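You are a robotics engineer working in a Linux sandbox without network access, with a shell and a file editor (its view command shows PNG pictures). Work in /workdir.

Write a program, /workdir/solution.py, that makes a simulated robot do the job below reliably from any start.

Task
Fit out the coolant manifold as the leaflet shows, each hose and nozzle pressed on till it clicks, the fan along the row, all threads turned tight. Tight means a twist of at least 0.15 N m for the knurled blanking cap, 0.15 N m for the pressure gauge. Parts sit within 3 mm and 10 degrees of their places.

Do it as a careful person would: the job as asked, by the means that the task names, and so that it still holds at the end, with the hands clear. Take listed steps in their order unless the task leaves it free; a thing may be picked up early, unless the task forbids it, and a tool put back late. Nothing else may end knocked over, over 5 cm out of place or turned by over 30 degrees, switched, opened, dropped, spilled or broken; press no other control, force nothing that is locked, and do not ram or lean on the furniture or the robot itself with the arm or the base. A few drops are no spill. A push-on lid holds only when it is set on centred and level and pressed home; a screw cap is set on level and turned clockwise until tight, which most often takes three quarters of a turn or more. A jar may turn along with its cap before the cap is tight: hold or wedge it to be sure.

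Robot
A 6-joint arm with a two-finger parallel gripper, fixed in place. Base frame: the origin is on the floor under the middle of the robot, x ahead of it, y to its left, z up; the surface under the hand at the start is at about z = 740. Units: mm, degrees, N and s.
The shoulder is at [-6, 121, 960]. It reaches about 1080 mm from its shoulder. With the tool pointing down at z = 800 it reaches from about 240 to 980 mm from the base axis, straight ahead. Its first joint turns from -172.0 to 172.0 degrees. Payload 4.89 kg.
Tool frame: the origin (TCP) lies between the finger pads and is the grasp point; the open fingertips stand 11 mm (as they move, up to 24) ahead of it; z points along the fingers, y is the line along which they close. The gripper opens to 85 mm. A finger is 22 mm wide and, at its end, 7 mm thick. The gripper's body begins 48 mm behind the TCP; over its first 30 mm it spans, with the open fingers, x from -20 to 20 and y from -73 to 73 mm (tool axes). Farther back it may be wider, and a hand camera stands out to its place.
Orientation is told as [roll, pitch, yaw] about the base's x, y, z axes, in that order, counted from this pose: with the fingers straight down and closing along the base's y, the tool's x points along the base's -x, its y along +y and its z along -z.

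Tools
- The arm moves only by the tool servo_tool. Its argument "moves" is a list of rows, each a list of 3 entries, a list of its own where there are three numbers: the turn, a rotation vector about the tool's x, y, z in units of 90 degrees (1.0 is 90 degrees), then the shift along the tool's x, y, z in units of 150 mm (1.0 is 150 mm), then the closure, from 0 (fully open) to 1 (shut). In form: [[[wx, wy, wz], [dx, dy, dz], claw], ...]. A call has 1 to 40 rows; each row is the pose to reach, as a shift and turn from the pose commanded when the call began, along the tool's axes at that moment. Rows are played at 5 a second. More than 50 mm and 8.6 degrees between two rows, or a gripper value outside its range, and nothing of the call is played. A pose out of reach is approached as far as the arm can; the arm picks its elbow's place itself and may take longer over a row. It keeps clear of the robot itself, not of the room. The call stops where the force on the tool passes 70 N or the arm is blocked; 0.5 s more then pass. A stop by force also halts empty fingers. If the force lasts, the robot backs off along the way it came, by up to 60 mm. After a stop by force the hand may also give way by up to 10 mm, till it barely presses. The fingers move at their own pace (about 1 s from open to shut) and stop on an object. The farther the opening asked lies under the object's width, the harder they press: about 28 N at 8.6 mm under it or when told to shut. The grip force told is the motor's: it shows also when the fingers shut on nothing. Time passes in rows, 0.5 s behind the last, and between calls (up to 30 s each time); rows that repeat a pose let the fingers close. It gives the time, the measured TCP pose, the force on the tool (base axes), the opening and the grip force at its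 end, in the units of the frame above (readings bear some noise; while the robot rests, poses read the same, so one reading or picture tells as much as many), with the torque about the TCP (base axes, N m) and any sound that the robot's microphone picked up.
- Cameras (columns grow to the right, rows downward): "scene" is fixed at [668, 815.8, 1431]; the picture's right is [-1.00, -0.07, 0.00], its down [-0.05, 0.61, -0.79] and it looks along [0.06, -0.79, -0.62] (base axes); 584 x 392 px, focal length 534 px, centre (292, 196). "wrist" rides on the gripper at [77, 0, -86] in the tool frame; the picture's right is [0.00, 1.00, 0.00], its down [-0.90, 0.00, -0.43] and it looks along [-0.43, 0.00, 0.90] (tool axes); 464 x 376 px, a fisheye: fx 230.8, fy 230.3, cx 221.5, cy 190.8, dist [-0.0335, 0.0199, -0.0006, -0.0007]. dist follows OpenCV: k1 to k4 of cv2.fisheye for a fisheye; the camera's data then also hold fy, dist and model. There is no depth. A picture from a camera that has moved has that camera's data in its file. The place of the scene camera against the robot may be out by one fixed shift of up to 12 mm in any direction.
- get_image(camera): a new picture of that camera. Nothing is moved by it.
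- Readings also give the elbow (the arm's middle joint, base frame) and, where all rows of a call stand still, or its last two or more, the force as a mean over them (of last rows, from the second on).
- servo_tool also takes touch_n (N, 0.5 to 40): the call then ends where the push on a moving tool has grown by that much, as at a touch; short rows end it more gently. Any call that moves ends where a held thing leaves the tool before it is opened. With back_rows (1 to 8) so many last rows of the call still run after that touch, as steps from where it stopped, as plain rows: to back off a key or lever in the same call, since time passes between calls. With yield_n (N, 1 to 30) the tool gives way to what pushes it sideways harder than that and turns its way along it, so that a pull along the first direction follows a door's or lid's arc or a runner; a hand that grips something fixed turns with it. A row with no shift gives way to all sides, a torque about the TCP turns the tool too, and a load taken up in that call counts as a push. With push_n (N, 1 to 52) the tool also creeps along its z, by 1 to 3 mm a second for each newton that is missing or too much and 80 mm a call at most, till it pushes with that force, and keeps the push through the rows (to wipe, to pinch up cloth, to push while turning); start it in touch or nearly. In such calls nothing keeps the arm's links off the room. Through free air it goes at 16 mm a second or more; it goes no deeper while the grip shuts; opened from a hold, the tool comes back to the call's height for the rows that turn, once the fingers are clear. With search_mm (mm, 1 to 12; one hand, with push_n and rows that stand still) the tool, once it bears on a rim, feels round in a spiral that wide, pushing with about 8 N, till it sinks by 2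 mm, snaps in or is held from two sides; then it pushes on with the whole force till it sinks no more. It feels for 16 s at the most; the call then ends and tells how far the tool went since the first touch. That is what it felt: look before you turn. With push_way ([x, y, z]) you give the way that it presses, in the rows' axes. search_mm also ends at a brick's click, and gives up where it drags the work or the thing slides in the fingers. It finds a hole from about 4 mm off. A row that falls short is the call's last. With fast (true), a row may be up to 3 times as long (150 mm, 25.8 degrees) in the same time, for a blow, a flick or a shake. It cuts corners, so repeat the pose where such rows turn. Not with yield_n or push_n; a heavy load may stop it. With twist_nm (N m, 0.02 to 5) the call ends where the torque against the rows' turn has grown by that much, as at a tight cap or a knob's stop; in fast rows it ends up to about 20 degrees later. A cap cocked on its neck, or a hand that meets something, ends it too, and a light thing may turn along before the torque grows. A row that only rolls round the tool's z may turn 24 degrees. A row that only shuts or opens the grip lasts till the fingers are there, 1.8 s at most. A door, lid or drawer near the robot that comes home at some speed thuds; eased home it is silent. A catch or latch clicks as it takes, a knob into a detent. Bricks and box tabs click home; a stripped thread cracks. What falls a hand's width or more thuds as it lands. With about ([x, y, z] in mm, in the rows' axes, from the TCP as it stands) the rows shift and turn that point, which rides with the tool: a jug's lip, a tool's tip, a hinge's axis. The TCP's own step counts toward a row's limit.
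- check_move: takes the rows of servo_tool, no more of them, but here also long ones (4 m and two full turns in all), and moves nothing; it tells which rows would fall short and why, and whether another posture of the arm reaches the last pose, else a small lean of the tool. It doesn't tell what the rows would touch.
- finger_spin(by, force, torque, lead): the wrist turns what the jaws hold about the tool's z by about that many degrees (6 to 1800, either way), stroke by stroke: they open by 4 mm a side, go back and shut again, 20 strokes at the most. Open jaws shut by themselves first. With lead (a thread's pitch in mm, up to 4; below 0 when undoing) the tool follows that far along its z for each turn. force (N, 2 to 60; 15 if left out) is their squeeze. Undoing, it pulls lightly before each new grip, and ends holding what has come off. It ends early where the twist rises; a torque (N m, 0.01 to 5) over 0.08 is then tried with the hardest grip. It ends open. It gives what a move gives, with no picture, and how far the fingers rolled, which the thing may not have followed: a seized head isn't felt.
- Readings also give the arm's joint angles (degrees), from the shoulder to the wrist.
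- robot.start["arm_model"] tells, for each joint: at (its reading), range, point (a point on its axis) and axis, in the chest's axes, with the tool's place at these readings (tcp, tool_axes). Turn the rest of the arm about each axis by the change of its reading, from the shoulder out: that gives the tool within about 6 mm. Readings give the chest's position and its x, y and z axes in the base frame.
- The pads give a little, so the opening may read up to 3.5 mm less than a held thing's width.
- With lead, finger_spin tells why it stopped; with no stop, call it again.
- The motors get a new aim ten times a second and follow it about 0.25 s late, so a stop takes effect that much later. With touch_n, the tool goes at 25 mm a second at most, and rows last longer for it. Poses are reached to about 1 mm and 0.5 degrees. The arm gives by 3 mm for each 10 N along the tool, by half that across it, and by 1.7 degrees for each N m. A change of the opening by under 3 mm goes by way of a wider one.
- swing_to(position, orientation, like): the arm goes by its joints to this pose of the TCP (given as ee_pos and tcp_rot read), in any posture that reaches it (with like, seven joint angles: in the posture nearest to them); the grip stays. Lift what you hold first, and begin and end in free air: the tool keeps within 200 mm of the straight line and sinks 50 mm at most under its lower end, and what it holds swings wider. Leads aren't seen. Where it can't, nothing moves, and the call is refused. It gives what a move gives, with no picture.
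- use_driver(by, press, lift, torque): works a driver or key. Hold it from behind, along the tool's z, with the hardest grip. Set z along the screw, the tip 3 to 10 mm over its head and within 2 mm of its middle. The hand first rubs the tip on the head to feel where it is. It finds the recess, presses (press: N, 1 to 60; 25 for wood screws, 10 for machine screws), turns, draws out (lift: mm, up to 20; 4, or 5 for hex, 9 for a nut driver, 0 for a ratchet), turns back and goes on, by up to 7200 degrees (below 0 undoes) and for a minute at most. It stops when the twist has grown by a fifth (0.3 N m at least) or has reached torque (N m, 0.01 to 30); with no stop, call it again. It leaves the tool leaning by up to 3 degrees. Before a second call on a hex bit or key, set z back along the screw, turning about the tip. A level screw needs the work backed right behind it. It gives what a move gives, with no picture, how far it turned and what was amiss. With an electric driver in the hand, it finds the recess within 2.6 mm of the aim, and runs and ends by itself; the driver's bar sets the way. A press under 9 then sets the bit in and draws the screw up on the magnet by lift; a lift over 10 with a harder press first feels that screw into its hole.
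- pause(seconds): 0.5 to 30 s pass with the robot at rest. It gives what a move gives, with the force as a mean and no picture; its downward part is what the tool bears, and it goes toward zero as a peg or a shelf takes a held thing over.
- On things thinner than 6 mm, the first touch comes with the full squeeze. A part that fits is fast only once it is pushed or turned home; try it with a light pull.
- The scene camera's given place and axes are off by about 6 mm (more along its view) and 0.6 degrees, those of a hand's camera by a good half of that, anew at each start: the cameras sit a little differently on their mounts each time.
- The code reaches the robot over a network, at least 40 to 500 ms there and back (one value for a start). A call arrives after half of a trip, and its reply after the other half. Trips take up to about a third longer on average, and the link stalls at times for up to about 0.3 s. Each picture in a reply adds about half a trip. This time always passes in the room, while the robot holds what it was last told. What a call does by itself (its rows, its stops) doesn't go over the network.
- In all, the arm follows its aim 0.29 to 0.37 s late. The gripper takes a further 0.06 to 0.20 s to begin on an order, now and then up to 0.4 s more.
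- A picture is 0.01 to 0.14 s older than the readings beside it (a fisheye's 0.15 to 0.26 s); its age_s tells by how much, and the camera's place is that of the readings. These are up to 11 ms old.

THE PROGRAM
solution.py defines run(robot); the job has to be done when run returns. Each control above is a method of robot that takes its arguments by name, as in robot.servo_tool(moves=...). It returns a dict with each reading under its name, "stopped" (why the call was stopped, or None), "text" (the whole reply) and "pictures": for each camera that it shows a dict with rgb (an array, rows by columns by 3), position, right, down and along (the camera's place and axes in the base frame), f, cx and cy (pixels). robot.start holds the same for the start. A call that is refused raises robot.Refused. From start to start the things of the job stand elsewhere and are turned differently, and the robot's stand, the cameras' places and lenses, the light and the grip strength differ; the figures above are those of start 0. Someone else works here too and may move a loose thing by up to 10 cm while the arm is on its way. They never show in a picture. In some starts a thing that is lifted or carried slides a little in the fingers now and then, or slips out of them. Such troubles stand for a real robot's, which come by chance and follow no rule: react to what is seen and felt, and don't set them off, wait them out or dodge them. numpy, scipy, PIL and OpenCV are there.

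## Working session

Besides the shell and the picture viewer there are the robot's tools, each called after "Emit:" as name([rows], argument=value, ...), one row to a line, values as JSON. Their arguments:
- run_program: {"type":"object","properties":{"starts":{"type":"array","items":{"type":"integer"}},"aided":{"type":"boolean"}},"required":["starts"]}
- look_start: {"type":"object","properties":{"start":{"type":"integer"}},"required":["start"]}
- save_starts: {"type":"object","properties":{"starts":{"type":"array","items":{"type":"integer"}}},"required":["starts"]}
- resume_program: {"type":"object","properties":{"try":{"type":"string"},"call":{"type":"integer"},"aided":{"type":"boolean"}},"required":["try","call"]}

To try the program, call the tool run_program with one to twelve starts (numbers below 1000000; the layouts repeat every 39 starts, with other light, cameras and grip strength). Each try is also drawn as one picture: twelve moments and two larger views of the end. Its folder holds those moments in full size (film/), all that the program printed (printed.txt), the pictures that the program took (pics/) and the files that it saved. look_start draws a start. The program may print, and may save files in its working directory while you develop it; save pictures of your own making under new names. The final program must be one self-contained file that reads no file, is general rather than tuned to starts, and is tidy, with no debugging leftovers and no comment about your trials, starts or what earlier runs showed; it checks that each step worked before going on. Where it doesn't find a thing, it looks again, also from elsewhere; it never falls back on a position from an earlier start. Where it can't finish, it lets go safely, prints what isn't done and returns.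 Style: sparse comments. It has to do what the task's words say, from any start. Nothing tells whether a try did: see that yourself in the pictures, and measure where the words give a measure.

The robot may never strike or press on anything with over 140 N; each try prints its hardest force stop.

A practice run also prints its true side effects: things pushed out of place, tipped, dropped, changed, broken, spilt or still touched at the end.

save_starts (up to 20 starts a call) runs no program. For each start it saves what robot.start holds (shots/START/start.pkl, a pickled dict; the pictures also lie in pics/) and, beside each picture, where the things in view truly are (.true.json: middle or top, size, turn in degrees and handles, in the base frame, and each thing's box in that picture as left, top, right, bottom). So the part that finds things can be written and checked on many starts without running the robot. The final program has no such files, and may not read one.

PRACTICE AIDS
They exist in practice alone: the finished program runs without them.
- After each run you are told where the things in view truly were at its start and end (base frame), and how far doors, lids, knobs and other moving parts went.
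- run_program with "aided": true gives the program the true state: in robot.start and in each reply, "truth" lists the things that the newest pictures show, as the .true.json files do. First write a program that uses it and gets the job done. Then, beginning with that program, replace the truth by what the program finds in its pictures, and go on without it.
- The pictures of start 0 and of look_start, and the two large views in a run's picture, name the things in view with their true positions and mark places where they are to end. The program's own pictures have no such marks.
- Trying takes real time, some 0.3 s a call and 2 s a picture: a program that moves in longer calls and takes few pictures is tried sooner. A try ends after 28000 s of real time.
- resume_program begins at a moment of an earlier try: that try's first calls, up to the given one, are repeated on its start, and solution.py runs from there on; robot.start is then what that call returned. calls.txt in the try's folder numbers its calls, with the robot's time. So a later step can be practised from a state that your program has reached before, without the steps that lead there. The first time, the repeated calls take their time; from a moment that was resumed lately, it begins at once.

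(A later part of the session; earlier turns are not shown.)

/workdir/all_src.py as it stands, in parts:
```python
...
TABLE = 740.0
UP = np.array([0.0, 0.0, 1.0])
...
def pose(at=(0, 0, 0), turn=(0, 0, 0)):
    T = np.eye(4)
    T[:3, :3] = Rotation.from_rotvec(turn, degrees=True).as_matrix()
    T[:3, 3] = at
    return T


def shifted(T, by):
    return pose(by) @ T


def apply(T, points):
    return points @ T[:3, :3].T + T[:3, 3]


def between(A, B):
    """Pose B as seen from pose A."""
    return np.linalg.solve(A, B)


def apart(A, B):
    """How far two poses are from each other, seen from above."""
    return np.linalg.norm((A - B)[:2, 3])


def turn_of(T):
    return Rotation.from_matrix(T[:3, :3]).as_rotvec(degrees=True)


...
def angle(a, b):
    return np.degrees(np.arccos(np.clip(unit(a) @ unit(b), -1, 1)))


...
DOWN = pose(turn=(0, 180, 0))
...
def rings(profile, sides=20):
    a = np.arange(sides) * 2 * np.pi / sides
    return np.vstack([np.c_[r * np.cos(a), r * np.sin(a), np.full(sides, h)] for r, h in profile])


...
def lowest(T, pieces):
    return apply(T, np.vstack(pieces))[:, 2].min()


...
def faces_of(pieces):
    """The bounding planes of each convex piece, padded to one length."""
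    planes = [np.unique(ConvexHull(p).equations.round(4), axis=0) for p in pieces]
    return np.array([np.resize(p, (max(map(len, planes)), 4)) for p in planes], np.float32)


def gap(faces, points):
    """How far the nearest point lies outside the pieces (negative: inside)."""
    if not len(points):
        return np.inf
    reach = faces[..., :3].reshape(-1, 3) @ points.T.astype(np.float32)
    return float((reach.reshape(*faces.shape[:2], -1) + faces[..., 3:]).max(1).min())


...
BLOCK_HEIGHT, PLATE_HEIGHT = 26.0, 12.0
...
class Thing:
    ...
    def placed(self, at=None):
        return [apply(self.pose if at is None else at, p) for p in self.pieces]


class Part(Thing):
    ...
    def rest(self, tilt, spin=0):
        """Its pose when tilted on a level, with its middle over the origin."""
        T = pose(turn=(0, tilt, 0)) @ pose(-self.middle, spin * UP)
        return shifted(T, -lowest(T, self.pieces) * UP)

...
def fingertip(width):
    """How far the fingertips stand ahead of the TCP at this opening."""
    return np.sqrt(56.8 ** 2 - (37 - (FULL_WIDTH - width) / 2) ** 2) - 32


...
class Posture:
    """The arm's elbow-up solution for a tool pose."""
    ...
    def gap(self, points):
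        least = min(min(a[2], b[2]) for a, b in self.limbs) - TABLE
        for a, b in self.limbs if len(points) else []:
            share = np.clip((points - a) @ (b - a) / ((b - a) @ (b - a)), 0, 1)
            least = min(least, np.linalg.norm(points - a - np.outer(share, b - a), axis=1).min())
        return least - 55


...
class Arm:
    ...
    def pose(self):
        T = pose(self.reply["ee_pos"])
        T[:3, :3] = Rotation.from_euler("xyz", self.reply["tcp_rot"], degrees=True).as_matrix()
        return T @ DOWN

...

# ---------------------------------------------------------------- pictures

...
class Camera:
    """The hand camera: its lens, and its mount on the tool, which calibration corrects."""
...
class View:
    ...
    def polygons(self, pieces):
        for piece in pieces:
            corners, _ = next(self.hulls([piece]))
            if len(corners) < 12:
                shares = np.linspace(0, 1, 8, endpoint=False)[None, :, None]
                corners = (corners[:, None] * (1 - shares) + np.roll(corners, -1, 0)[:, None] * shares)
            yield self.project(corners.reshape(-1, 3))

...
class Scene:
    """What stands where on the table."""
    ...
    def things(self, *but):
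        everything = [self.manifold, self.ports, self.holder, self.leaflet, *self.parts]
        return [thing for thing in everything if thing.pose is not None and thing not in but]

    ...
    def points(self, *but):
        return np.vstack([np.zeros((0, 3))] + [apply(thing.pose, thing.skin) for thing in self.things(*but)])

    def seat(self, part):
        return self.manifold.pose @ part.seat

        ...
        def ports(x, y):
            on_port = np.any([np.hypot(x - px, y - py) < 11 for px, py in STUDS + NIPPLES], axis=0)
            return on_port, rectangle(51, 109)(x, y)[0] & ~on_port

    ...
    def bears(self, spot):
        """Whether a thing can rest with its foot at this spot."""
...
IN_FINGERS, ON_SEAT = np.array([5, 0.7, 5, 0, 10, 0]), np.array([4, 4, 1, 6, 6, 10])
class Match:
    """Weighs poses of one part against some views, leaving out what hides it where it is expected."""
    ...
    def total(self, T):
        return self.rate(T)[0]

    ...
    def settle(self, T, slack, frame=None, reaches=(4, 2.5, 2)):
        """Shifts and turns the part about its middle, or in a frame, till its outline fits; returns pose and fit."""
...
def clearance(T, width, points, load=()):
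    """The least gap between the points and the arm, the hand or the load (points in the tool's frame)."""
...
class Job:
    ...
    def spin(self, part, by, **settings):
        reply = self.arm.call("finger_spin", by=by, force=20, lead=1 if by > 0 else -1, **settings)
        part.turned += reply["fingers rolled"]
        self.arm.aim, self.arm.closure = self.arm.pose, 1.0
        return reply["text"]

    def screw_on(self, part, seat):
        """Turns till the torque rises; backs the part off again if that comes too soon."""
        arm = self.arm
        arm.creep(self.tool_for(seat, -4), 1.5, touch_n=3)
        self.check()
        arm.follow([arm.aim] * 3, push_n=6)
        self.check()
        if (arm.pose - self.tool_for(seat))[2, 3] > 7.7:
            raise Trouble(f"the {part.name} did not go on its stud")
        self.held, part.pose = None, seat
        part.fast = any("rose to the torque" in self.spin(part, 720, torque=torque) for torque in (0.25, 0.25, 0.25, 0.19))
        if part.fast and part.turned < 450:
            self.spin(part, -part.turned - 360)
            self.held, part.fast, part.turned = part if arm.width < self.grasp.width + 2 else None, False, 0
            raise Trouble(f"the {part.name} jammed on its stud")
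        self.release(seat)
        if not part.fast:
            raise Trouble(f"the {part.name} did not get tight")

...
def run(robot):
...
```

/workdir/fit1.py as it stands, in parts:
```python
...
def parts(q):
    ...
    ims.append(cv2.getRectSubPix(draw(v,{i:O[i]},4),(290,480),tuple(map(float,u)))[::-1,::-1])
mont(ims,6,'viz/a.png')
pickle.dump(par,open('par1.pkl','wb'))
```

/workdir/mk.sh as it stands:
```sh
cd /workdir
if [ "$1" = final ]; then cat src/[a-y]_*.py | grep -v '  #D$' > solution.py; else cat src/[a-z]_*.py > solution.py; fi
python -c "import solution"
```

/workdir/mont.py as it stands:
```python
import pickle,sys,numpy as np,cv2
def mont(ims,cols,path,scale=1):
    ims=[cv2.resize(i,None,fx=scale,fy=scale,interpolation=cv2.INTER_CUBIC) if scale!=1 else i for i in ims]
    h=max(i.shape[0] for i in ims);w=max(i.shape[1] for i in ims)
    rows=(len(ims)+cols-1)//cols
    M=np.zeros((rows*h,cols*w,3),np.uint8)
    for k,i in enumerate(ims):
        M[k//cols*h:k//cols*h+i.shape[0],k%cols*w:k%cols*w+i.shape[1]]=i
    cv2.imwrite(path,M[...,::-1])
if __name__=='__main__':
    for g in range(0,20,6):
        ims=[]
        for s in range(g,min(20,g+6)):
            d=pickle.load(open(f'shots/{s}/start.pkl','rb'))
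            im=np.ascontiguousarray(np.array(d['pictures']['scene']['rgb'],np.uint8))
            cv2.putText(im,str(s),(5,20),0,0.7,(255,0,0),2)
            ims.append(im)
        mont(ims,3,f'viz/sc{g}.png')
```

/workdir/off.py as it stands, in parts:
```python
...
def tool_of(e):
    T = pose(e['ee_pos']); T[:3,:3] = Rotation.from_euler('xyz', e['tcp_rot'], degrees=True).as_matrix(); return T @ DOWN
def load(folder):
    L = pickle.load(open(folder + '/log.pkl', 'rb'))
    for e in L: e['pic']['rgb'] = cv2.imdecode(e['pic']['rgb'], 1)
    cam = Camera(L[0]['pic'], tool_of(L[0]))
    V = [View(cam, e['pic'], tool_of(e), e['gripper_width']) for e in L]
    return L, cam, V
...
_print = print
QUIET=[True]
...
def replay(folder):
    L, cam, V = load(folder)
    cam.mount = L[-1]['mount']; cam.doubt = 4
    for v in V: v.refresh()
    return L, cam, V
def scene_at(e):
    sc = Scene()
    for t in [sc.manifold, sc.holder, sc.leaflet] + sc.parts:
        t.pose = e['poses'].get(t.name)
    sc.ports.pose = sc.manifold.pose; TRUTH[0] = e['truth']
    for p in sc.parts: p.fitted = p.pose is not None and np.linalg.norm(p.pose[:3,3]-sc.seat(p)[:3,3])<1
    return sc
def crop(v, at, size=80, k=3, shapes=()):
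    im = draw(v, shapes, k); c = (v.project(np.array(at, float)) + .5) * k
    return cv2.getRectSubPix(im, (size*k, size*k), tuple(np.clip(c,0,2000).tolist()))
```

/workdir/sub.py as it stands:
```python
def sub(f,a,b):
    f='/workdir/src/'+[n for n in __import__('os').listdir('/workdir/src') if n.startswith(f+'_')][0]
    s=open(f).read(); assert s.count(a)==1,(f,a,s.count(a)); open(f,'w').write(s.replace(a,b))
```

```bash
cd /workdir; python - <<'E'
from sub import sub
sub('d','''        for T in [T for _, T, _ in found[:3]] + [on_port] * (match.total(on_port) > 0):
''','''        for T in [T for _, T, _ in found[:3]] + ([on_port] if match.total(on_port) > 0 else []):
''')
E
sh mk.sh; cat > mock.py <<'E'
from off import *
import json
seed=int(sys.argv[1]); PF=float(sys.argv[2]); QUIET[0]=len(sys.argv)<4
rng=np.random.default_rng(seed); JOB=[]
BASE=np.log([95,130,125.])
def rgb(c,dl=0):
    l,a,b={'red':(-.3,1.2,-.2),'purple':(-.2,.6,.6),'blue':(-.4,-.4,.7),'green':(-.5,-.6,-.5),'yellow':(0,.4,-1.2),'black':(-1.5,.15,0),'brass':(0,.3,-.45),'grey':(-.3,.18,.02),'white':(.45,.2,0),'any':(.45,.2,0)}[c]
    v=np.array([a,0,b]); return tuple(np.clip(np.exp(BASE+v-v.mean()+l+dl)-4,0,255).tolist())
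class Robot:
    class Refused(Exception): pass
    def __init__(s):
        st=pickle.load(open('shots/0/start.pkl','rb')); s.pic=st['pictures']['wrist']; s.T=tool_of(st); s.cam=Camera(s.pic,s.T)
        s.w=85.; s.held=None; s.n=0; sc=s.sc=Scene(); sc.manifold.pose=sc.ports.pose=pose((790,10,TABLE))
        sc.holder.pose=pose((800,270,TABLE),(0,0,20)); sc.leaflet.pose=pose((1060,-30,TABLE),(0,0,-5))
        for p in sc.parts: s.scatter(p,(780,0),230,0.05)
        s.start=s.reply(); s.start['pictures']=s.get_image('wrist')['pictures']
    def scatter(s,p,c,r,pl):
        while True:
            t=rng.choice([0,p.lying_tilt,180 if p.height<35 else 0],p=[1-pl,pl*.7,pl*.3])
            for lev in (TABLE+BLOCK_HEIGHT,TABLE):
                at=np.r_[np.add(c[:2],rng.uniform(-r,r,2)),lev]
                if lev>TABLE and (r>100 or not s.sc.bears(at)): continue
                T=pose(at,rng.uniform(0,360)*UP)@p.rest(t,rng.uniform(0,360) if p.round else 0); pts=s.sc.points(p)
                if np.linalg.norm(at[:2]-s.T[:2,3])<50 and s.T[2,3]<800: continue
                if gap(faces_of(p.placed(T)),pts[pts[:,2]>lev+.5])>1.5 and (lev>TABLE or s.sc.bears(at)): p.pose=T; p.fast=False; p.turned=0; return
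            r+=1
    def reply(s,text='',stopped=None,**k):
        s.n+=1
        if s.held: s.held.pose=s.T@s.hold
        TRUTH[0]=[dict(name=p.name,centre=apply(p.pose,p.middle),tilt=round(angle(p.pose[:3,2],UP))) for p in s.sc.parts]
        return dict(ee_pos=s.T[:3,3].tolist(),tcp_rot=Rotation.from_matrix((s.T@np.linalg.inv(DOWN))[:3,:3]).as_euler('xyz',degrees=True).tolist(),gripper_width=s.w,text=text,stopped=stopped,pictures={},**k)
    def get_image(s,camera):
        P=s.T@s.cam.stated; pic=dict(s.pic,position=P[:3,3],right=P[:3,0],down=P[:3,1],along=P[:3,2],rgb=np.full((376,464,3),100))
        v=View(s.cam,pic,s.T,s.w); im=np.full((752,928,3),np.exp(BASE)-4,np.float32); items=[]
        for t in s.sc.things():
            for i,q in enumerate(t.placed()):
                c='brass' if t.name=='ports' else t.colours.split()[0]; d=np.linalg.norm(q.mean(0)-P[:3,3]); big=np.ptp(q,axis=0).max()>100
                if big:
                    items.append((2000-q[:,2].max(),q,rgb(c,-.35))); items.append((1999-q[:,2].max(),q[q[:,2]>q[:,2].max()-1] if c!='any' else q,rgb(c))); continue
                if 'gauge' in t.name and i==0: c='brass'
                items.append((d,q,rgb(c,-.12*(i%2) if t.name!='ports' else -.4)))
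            if 'gauge' in t.name and angle(t.pose[:3,2],P[:3,3]-apply(t.pose,29*UP))<88: items.append((d-1,apply(t.pose,t.dial),rgb('white')))
            if 'cap' in t.name and angle(-t.pose[:3,2],P[:3,3]-t.pose[:3,3])<88: items.append((d-1,apply(t.pose,rings([(6,0)])),rgb('brass',-.7)))
        for d,q,c in sorted(items,key=lambda i:-i[0]):
            if ((q-P[:3,3])@P[:3,2]).min()>5: cv2.fillPoly(im,[np.round((next(v.polygons([q]))*2+.5)*8).astype(np.int32)],c,shift=3)
        pic['rgb']=cv2.GaussianBlur(cv2.resize(im,(464,376),interpolation=cv2.INTER_AREA),(0,0),.6)+rng.normal(0,1,(376,464,3))
        return dict(s.reply(),pictures={'wrist':pic})
    def port(s,p):
        for q in s.sc.parts:
            if (q is p or 'cap' in q.name and 'cap' in p.name) and apart(s.sc.seat(q),p.pose)<4: return s.sc.seat(q)
    def shut(s):
        for p in s.sc.parts:
            l=apply(between(s.T,p.pose),p.skin); m=(abs(l[:,0])<11)&(l[:,2]<fingertip(24))&(l[:,2]>-15)&(abs(l[:,1])<s.w/2+1)
            if m.sum()>5: s.held=p; s.hold=shifted(between(s.T,p.pose),(0,-(l[m,1].max()+l[m,1].min())/2,0)); s.w=np.ptp(l[m,1]); return
        s.w=0
    def servo_tool(s,moves,touch_n=None,push_n=None,search_mm=None):
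        json.dumps(moves); assert 0<len(moves)<=40; T0=s.T; prev=s.T
        if push_n and s.held and s.port(s.held) is not None:
            if search_mm and rng.random()>PF:
                s.T=shifted(s.T,s.port(s.held)[:3,3]-s.held.pose[:3,3]); s.held.fast=True; return s.reply('heard: snap')
            return s.reply()
        for w,d,c in moves:
            T=T0@pose(np.multiply(d,150),np.multiply(w,90)); st=between(prev,T); prev=T
            assert np.linalg.norm(st[:3,3])<=50 and np.linalg.norm(turn_of(st))<=8.6
            if c<.99: s.held=None; s.w=85*(1-c)
            elif not s.held and s.w>0: s.shut()
            p=s.held
            if p:
                dz=T[2,3]-s.T[2,3]; P=T@s.hold; seat=s.port(p)
                if p.fast and dz>.5: return s.reply(stopped='touch')
                floor=seat[2,3]+(0 if p.fast else 5-p.turned/212) if seat is not None else TABLE
                if dz<0 and lowest(P,p.pieces)<floor-.3: s.T=shifted(T,(floor-lowest(P,p.pieces))*UP); return s.reply(stopped='touch')
                if len(moves)>16 and not touch_n:
                    if rng.random()<PF/25: s.T=T; s.held=None; s.w=0; s.scatter(p,P[:3,3],40,.7); print('  (dropped)',apply(p.pose,p.middle).round(),round(angle(p.pose[:3,2],UP))); return s.reply(stopped='left the tool')
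                    if rng.random()<PF/25: s.hold=pose((0,0,14))@pose(rng.normal(0,2,3)*(1,0,1),(0,rng.normal(0,4),0))@pose((0,0,-14))@s.hold; print('  (slid)')
            s.T=T
            if p: p.pose=T@s.hold
            if clearance(T,round(s.w),s.sc.points(p))<-1: print('  COLLISION',T[:3,3].round(),round(clearance(T,round(s.w),s.sc.points(p)),1)) if Posture(T).possible else print('  IMPOSSIBLE')
        if not s.held and len(moves)>12 and s.w>80 and rng.random()<PF/8:
            p=min(s.sc.parts,key=lambda p:apart(p.pose,s.T)+1e3*p.fast)
            if not p.fast: s.scatter(p,p.pose[:3,3],70,0); print('  (moved)',p.name)
        return s.reply()
    def finger_spin(s,by,force,lead,torque=None):
        json.dumps([by,lead]); 
        if not s.held: s.shut()
        p=s.held
        if by<0: p.turned=0; p.fast=False; return s.reply(**{'fingers rolled':by})
        jam=p.turned==0 and rng.random()<PF/3; n=100 if jam else min(by,1060-p.turned); p.turned+=n; p.fast=True
        p.pose=shifted(s.port(p),(5-p.turned/212)*UP); s.held=None; s.w+=13
        return s.reply('rose to the torque' if n<by else '',**{'fingers rolled':n})
r=Robot(); t=time.time()
_p=print
def print(*a):
    if not str(a[0]).startswith('=='): _p(*a,end=' / ' if QUIET[0] else '\n')
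run(r); print('TRUE LEFT',[p.name for p in r.sc.parts if not p.fast],r.n,round(time.time()-t)); _print()
E
python mock.py 1 0 2>&1 | tail -12 | cut -c1-1500 & python mock.py 2 0.25 2>&1 | tail -12 | cut -c1-2500; wait
```

```text
Traceback (most recent call last):
  File "/workdir/mock.py", line 95, in <module>
    run(r); print('TRUE LEFT',[p.name for p in r.sc.parts if not p.fast],r.n,round(time.time()-t)); _print()
    ~~~^^^
  File "all_src.py", line 1428, in run
    JOB.append(job)  #D
    ^^^
NameError: name 'JOB' is not defined. Did you mean: 'Job'?
Traceback (most recent call last):
  File "/workdir/mock.py", line 95, in <module>
    run(r); print('TRUE LEFT',[p.name for p in r.sc.parts if not p.fast],r.n,round(time.time()-t)); _print()
    ~~~^^^
  File "all_src.py", line 1428, in run
    JOB.append(job)  #D
    ^^^
NameError: name 'JOB' is not defined. Did you mean: 'Job'?
```

```bash
cd /workdir; python - <<'E'
s=open('mock.py').read()
s=s.replace('from off import *\n','exec(open("/workdir/off.py").read())\n').replace('_p=print\ndef print(*a):\n    if not str(a[0]).startswith(\'==\'): _p(*a,end=\' / \' if QUIET[0] else \'\\n\')','_p=print\ndef print(*a):\n    if not str(a[0]).startswith(\'==\'): _p(*a,end=\' / \' if QUIET[0] else \'\\n\')')
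open('mock.py','w').write(s)
E
export OMP_NUM_THREADS=1; python mock.py 1 0 2>&1 | tail -12 | cut -c1-1500 & python mock.py 2 0.25 2>&1 | tail -12 | cut -c1-2500; wait
```

```text
restage pressure gauge tilt 0 slant 15 to 0 / restage five-link hose tilt 0 slant 15 to 0 / the wide nozzle slid in the fingers / The manifold is fitted out. / TRUE LEFT [] 356 95 / 
restage wide nozzle tilt 100 slant 105 to 100 /   (dropped) [ 735. -159.  750.] 100 / the wide nozzle left the fingers / restage wide nozzle tilt 100 slant -55 to 0 /   (slid) / the left blanking cap slid in the fingers /   (moved) right blanking cap /   (dropped) [665. 220. 786.] 0 / the five-link hose left the fingers /   (dropped) [784. 108. 812.] 0 / the five-link hose left the fingers /   (slid) /   (slid) / the wide nozzle slid in the fingers /   (dropped) [ 721. -182.  756.] 180 / the wide nozzle left the fingers / restage wide nozzle tilt 180 slant 135 to 100 / restage wide nozzle tilt 100 slant 45 to 0 /   (slid) /   (slid) /   IMPOSSIBLE /   IMPOSSIBLE /   IMPOSSIBLE /   IMPOSSIBLE /   IMPOSSIBLE /   (dropped) [ 755. -245.  756.] 180 / the wide nozzle left the fingers / restage wide nozzle tilt 180 slant 135 to 100 /   (dropped) [ 725. -246.  756.] 0 / the wide nozzle left the fingers /   (dropped) [ 767. -178.  756.] 0 / the wide nozzle left the fingers /   (moved) fine nozzle / no longer in its place: fine nozzle / The manifold is fitted out. / TRUE LEFT [] 540 126 / 
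```

Emit:
run_program(starts=[2,10,21,28], aided=true)

```text
start 2: the program ran to its end; ended at 1242 s after 334 calls; force stops 0; side effects: none; picture: runs/015_start2/film.png
truly, at the start (base frame, mm): three-link hose middle [929.0, 244.0, 770.0], turned 121.0 degrees; wide nozzle middle [911.0, 113.0, 755.0], turned 31.0 degrees; five-link hose middle [863.0, 212.0, 798.0], turned -96.0 degrees; fan nozzle middle [780.0, -180.0, 760.0], turned -31.0 degrees; two-link hose middle [735.0, 150.0, 762.0], turned 102.0 degrees; fine nozzle middle [859.0, -82.0, 762.0], turned 40.0 degrees; four-link hose middle [667.0, 153.0, 778.0], turned -42.0 degrees; bell nozzle middle [944.0, -184.0, 756.0], turned -49.0 degrees; knurled blanking cap middle [859.0, -173.0, 747.0], turned -56.0 degrees; knurled blanking cap middle [718.0, 84.0, 747.0], turned -140.0 degrees; pressure gauge middle [681.0, -58.0, 754.0], turned -42.0 degrees; hose holder middle [836.0, 245.0, 751.0], turned -96.0 degrees
truly, at the end (base frame, mm): three-link hose middle [820.0, 91.0, 804.0], turned 97.0 degrees; wide nozzle middle [820.0, 91.0, 838.0], turned 44.0 degrees; five-link hose middle [820.0, 37.0, 820.0], turned -73.0 degrees; fan nozzle middle [820.0, 37.0, 874.0], turned 90.0 degrees; two-link hose middle [820.0, -17.0, 796.0], turned 99.0 degrees; fine nozzle middle [820.0, -18.0, 828.0], turned 94.0 degrees; four-link hose middle [820.0, -71.0, 812.0], turned 1.0 degrees; bell nozzle middle [820.0, -71.0, 855.0], turned -21.0 degrees; knurled blanking cap middle [758.0, -65.0, 782.0], turned -22.0 degrees; knurled blanking cap middle [758.0, 85.0, 782.0], turned -65.0 degrees; pressure gauge middle [758.0, 10.0, 789.0], turned -24.0 degrees
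restage fine nozzle tilt 0 slant 0 to 0 / the pressure gauge did not go on its stud / the arm stopped: stopped in row 3: the force on the tool changed by as much as was asked; the commanded pose now lies on the row's line, as far along  / The manifold is fitted out.
real 1067 cpu 85 pics 105

start 10: the program ran to its end; ended at 1162 s after 389 calls; force stops 0; side effects: none; picture: runs/015_start10/film.png
truly, at the start (base frame, mm): three-link hose middle [647.0, 33.0, 770.0], turned 120.0 degrees; wide nozzle middle [857.0, -90.0, 755.0], turned 125.0 degrees; five-link hose middle [978.0, 144.0, 798.0], turned -67.0 degrees; fan nozzle middle [649.0, -23.0, 760.0], turned -99.0 degrees; two-link hose middle [663.0, 215.0, 762.0], turned 64.0 degrees; fine nozzle middle [894.0, -322.0, 762.0], turned -55.0 degrees; four-link hose middle [810.0, 305.0, 778.0], turned 91.0 degrees; bell nozzle middle [600.0, -147.0, 756.0], turned 120.0 degrees; knurled blanking cap middle [599.0, 112.0, 747.0], turned 101.0 degrees; knurled blanking cap middle [725.0, -36.0, 747.0], turned 101.0 degrees; pressure gauge middle [952.0, 0.0, 754.0], turned 145.0 degrees
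truly, at the end (base frame, mm): three-link hose middle [820.0, 41.0, 804.0], turned 133.0 degrees; wide nozzle middle [820.0, 41.0, 838.0], turned -159.0 degrees; five-link hose middle [820.0, -13.0, 820.0], turned -62.0 degrees; fan nozzle middle [820.0, -13.0, 874.0], turned -89.0 degrees; two-link hose middle [820.0, -67.0, 796.0], turned 61.0 degrees; fine nozzle middle [819.0, -67.0, 828.0], turned -6.0 degrees; four-link hose middle [820.0, -121.0, 812.0], turned 102.0 degrees; bell nozzle middle [819.0, -121.0, 855.0], turned 138.0 degrees; knurled blanking cap middle [758.0, -115.0, 782.0], turned 95.0 degrees; knurled blanking cap middle [758.0, 35.0, 782.0], turned 152.0 degrees; pressure gauge middle [758.0, -40.0, 789.0], turned -151.0 degrees
restage left blanking cap tilt 0 slant 0 to 0 / restage five-link hose tilt 0 slant -15 to 0 / the pressure gauge did not go on its stud / the pressure gauge did not go on its stud / the arm stopped: stopped in row 3: the force on the tool changed by as much as was asked; the commanded pose now lies on the row's line, as far along  / the pressure gauge cannot be gripped / no longer in its place: bell nozzle / The manifold is fitted out.
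real 1030 cpu 95 pics 124

start 21: the program ran to its end; ended at 2613 s after 808 calls; force stops 0; side effects: none; picture: runs/015_start21/film.png
truly, at the start (base frame, mm): three-link hose middle [666.0, 26.0, 770.0], turned -13.0 degrees; wide nozzle middle [1009.0, 48.0, 755.0], turned 115.0 degrees; five-link hose middle [932.0, 241.0, 798.0], turned -95.0 degrees; fan nozzle middle [705.0, -96.0, 760.0], turned -3.0 degrees; two-link hose middle [719.0, 23.0, 762.0], turned 119.0 degrees; fine nozzle middle [940.0, -319.0, 762.0], turned 150.0 degrees; four-link hose middle [884.0, 370.0, 752.0], turned -6.0 degrees; bell nozzle middle [939.0, 18.0, 756.0], turned -163.0 degrees; knurled blanking cap middle [941.0, 177.0, 747.0], turned -49.0 degrees; knurled blanking cap middle [858.0, -232.0, 747.0], turned -107.0 degrees; pressure gauge middle [632.0, -101.0, 754.0], turned 170.0 degrees
truly, at the end (base frame, mm): three-link hose middle [870.0, 91.0, 804.0], turned 21.0 degrees; wide nozzle middle [870.0, 91.0, 838.0], turned 124.0 degrees; five-link hose middle [870.0, 37.0, 820.0], turned -80.0 degrees; fan nozzle middle [870.0, 37.0, 874.0], turned 90.0 degrees; two-link hose middle [870.0, -17.0, 796.0], turned 136.0 degrees; fine nozzle middle [870.0, -17.0, 830.0], turned -166.0 degrees; four-link hose middle [716.0, 324.0, 751.0], turned 93.0 degrees; bell nozzle middle [939.0, 18.0, 756.0], turned -163.0 degrees; knurled blanking cap middle [808.0, 85.0, 782.0], turned -24.0 degrees; knurled blanking cap middle [808.0, -65.0, 782.0], turned -94.0 degrees; pressure gauge middle [808.0, 10.0, 789.0], turned -149.0 degrees
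/ restage four-link hose tilt 90 slant -45 to 0 / the four-link hose is not as it was / the fine nozzle left the fingers / the fine nozzle did not click / the arm stopped: stopped in row 3: the force on the tool changed by as much as was asked; the commanded pose now lies on the row's line, as far along  / the fine nozzle stands crooked / restage four-link hose tilt 90 slant -45 to 0 / no longer in its place: four-link hose / restage four-link hose tilt 90 slant -45 to 0 / no longer in its place: four-link hose / restage four-link hose tilt 90 slant -45 to 0 / the four-link hose is not as it was / restage four-link hose tilt 90 slant -45 to 0 / the four-link hose is not as it was / restage four-link hose tilt 90 slant -45 to 0 / no longer in its place: four-link hose / restage four-link hose tilt 90 slant -45 to 0 / the four-link hose is not as it was / restage four-link hose tilt 90 slant -45 to 0 / the four-link hose is not as it was / restage four-link hose tilt 90 slant -45 to 0 / no longer in its place: four-link hose / restage four-link hose tilt 90 slant -45 to 0 / the four-link hose is not as it was / restage four-link hose tilt 90 slant -45 to 0 / no longer in its place: four-link hose / restage four-link hose tilt 90 slant -45 to 0 / the four-link hose is not as it was / restage four-link hose tilt 90 slant -45 to 0 / the four-link hose is not as it was / restage four-link hose tilt 90 slant -45 to 0 / the four-link hose is not as it was / restage four-link hose tilt 90 slant -45 to 0 / no longer in its place: four-link hose / restage four-link hose tilt 90 slant -45 to 0 / no longer in its place: four-link hose / restage four-link hose tilt 90 slant -45 to 0 / the four-link hose is not as it was / restage four-link hose tilt 90 slant -45 to 0 / no longer in its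 place: four-link hose / restage four-link hose tilt 90 slant -45 to 0 / the four-link hose is not as it was / restage four-link hose tilt 90 slant -45 to 0 / no longer in its place: four-link hose / restage four-link hose tilt 90 slant -45 to 0 / no longer in its place: four-link hose / restage four-link hose tilt 90 slant -45 to 0 / the four-link hose is not as it was / restage four-link hose tilt 90 slant -45 to 0 / the four-link hose is not as it was / restage four-link hose tilt 90 slant -45 to 0 / the four-link hose is not as it was / restage four-link hose tilt 90 slant -45 to 0 / the four-link hose is not as it was / Not done: four-link hose, bell nozzle
real 2071 cpu 212 pics 328

start 28: the program ran to its end; ended at 1392 s after 433 calls; force stops 0; side effects: none; picture: runs/015_start28/film.png
truly, at the start (base frame, mm): three-link hose middle [833.0, 195.0, 751.0], turned -64.0 degrees; wide nozzle middle [793.0, -283.0, 755.0], turned 172.0 degrees; five-link hose middle [842.0, 265.0, 798.0], turned -92.0 degrees; fan nozzle middle [665.0, -21.0, 760.0], turned 87.0 degrees; two-link hose middle [674.0, 178.0, 762.0], turned 9.0 degrees; fine nozzle middle [677.0, -173.0, 762.0], turned -73.0 degrees; four-link hose middle [908.0, 227.0, 778.0], turned -167.0 degrees; bell nozzle middle [614.0, -103.0, 756.0], turned -24.0 degrees; knurled blanking cap middle [843.0, -170.0, 747.0], turned -81.0 degrees; knurled blanking cap middle [712.0, -30.0, 747.0], turned -68.0 degrees; pressure gauge middle [884.0, 93.0, 754.0], turned 171.0 degrees
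truly, at the end (base frame, mm): three-link hose middle [820.0, 141.0, 804.0], turned 113.0 degrees; wide nozzle middle [820.0, 141.0, 838.0], turned -124.0 degrees; five-link hose middle [820.0, 87.0, 820.0], turned -72.0 degrees; fan nozzle middle [820.0, 87.0, 874.0], turned 91.0 degrees; two-link hose middle [820.0, 33.0, 796.0], turned 16.0 degrees; fine nozzle middle [820.0, 33.0, 828.0], turned -7.0 degrees; four-link hose middle [820.0, -21.0, 812.0], turned -108.0 degrees; bell nozzle middle [819.0, -21.0, 855.0], turned 3.0 degrees; knurled blanking cap middle [758.0, -15.0, 782.0], turned -56.0 degrees; knurled blanking cap middle [758.0, 135.0, 782.0], turned 30.0 degrees; pressure gauge middle [758.0, 60.0, 789.0], turned -161.0 degrees
restage three-link hose tilt 90 slant -105 to 90 / restage three-link hose tilt 90 slant -45 to 0 / the pressure gauge did not go on its stud / the pressure gauge did not go on its stud / the pressure gauge did not go on its stud / the pressure gauge did not go on its stud / the arm stopped: stopped in row 3: the force on the tool changed by as much as was asked; the commanded pose now lies on the row's line, as far along  / The manifold is fitted out.
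real 1166 cpu 89 pics 136
```

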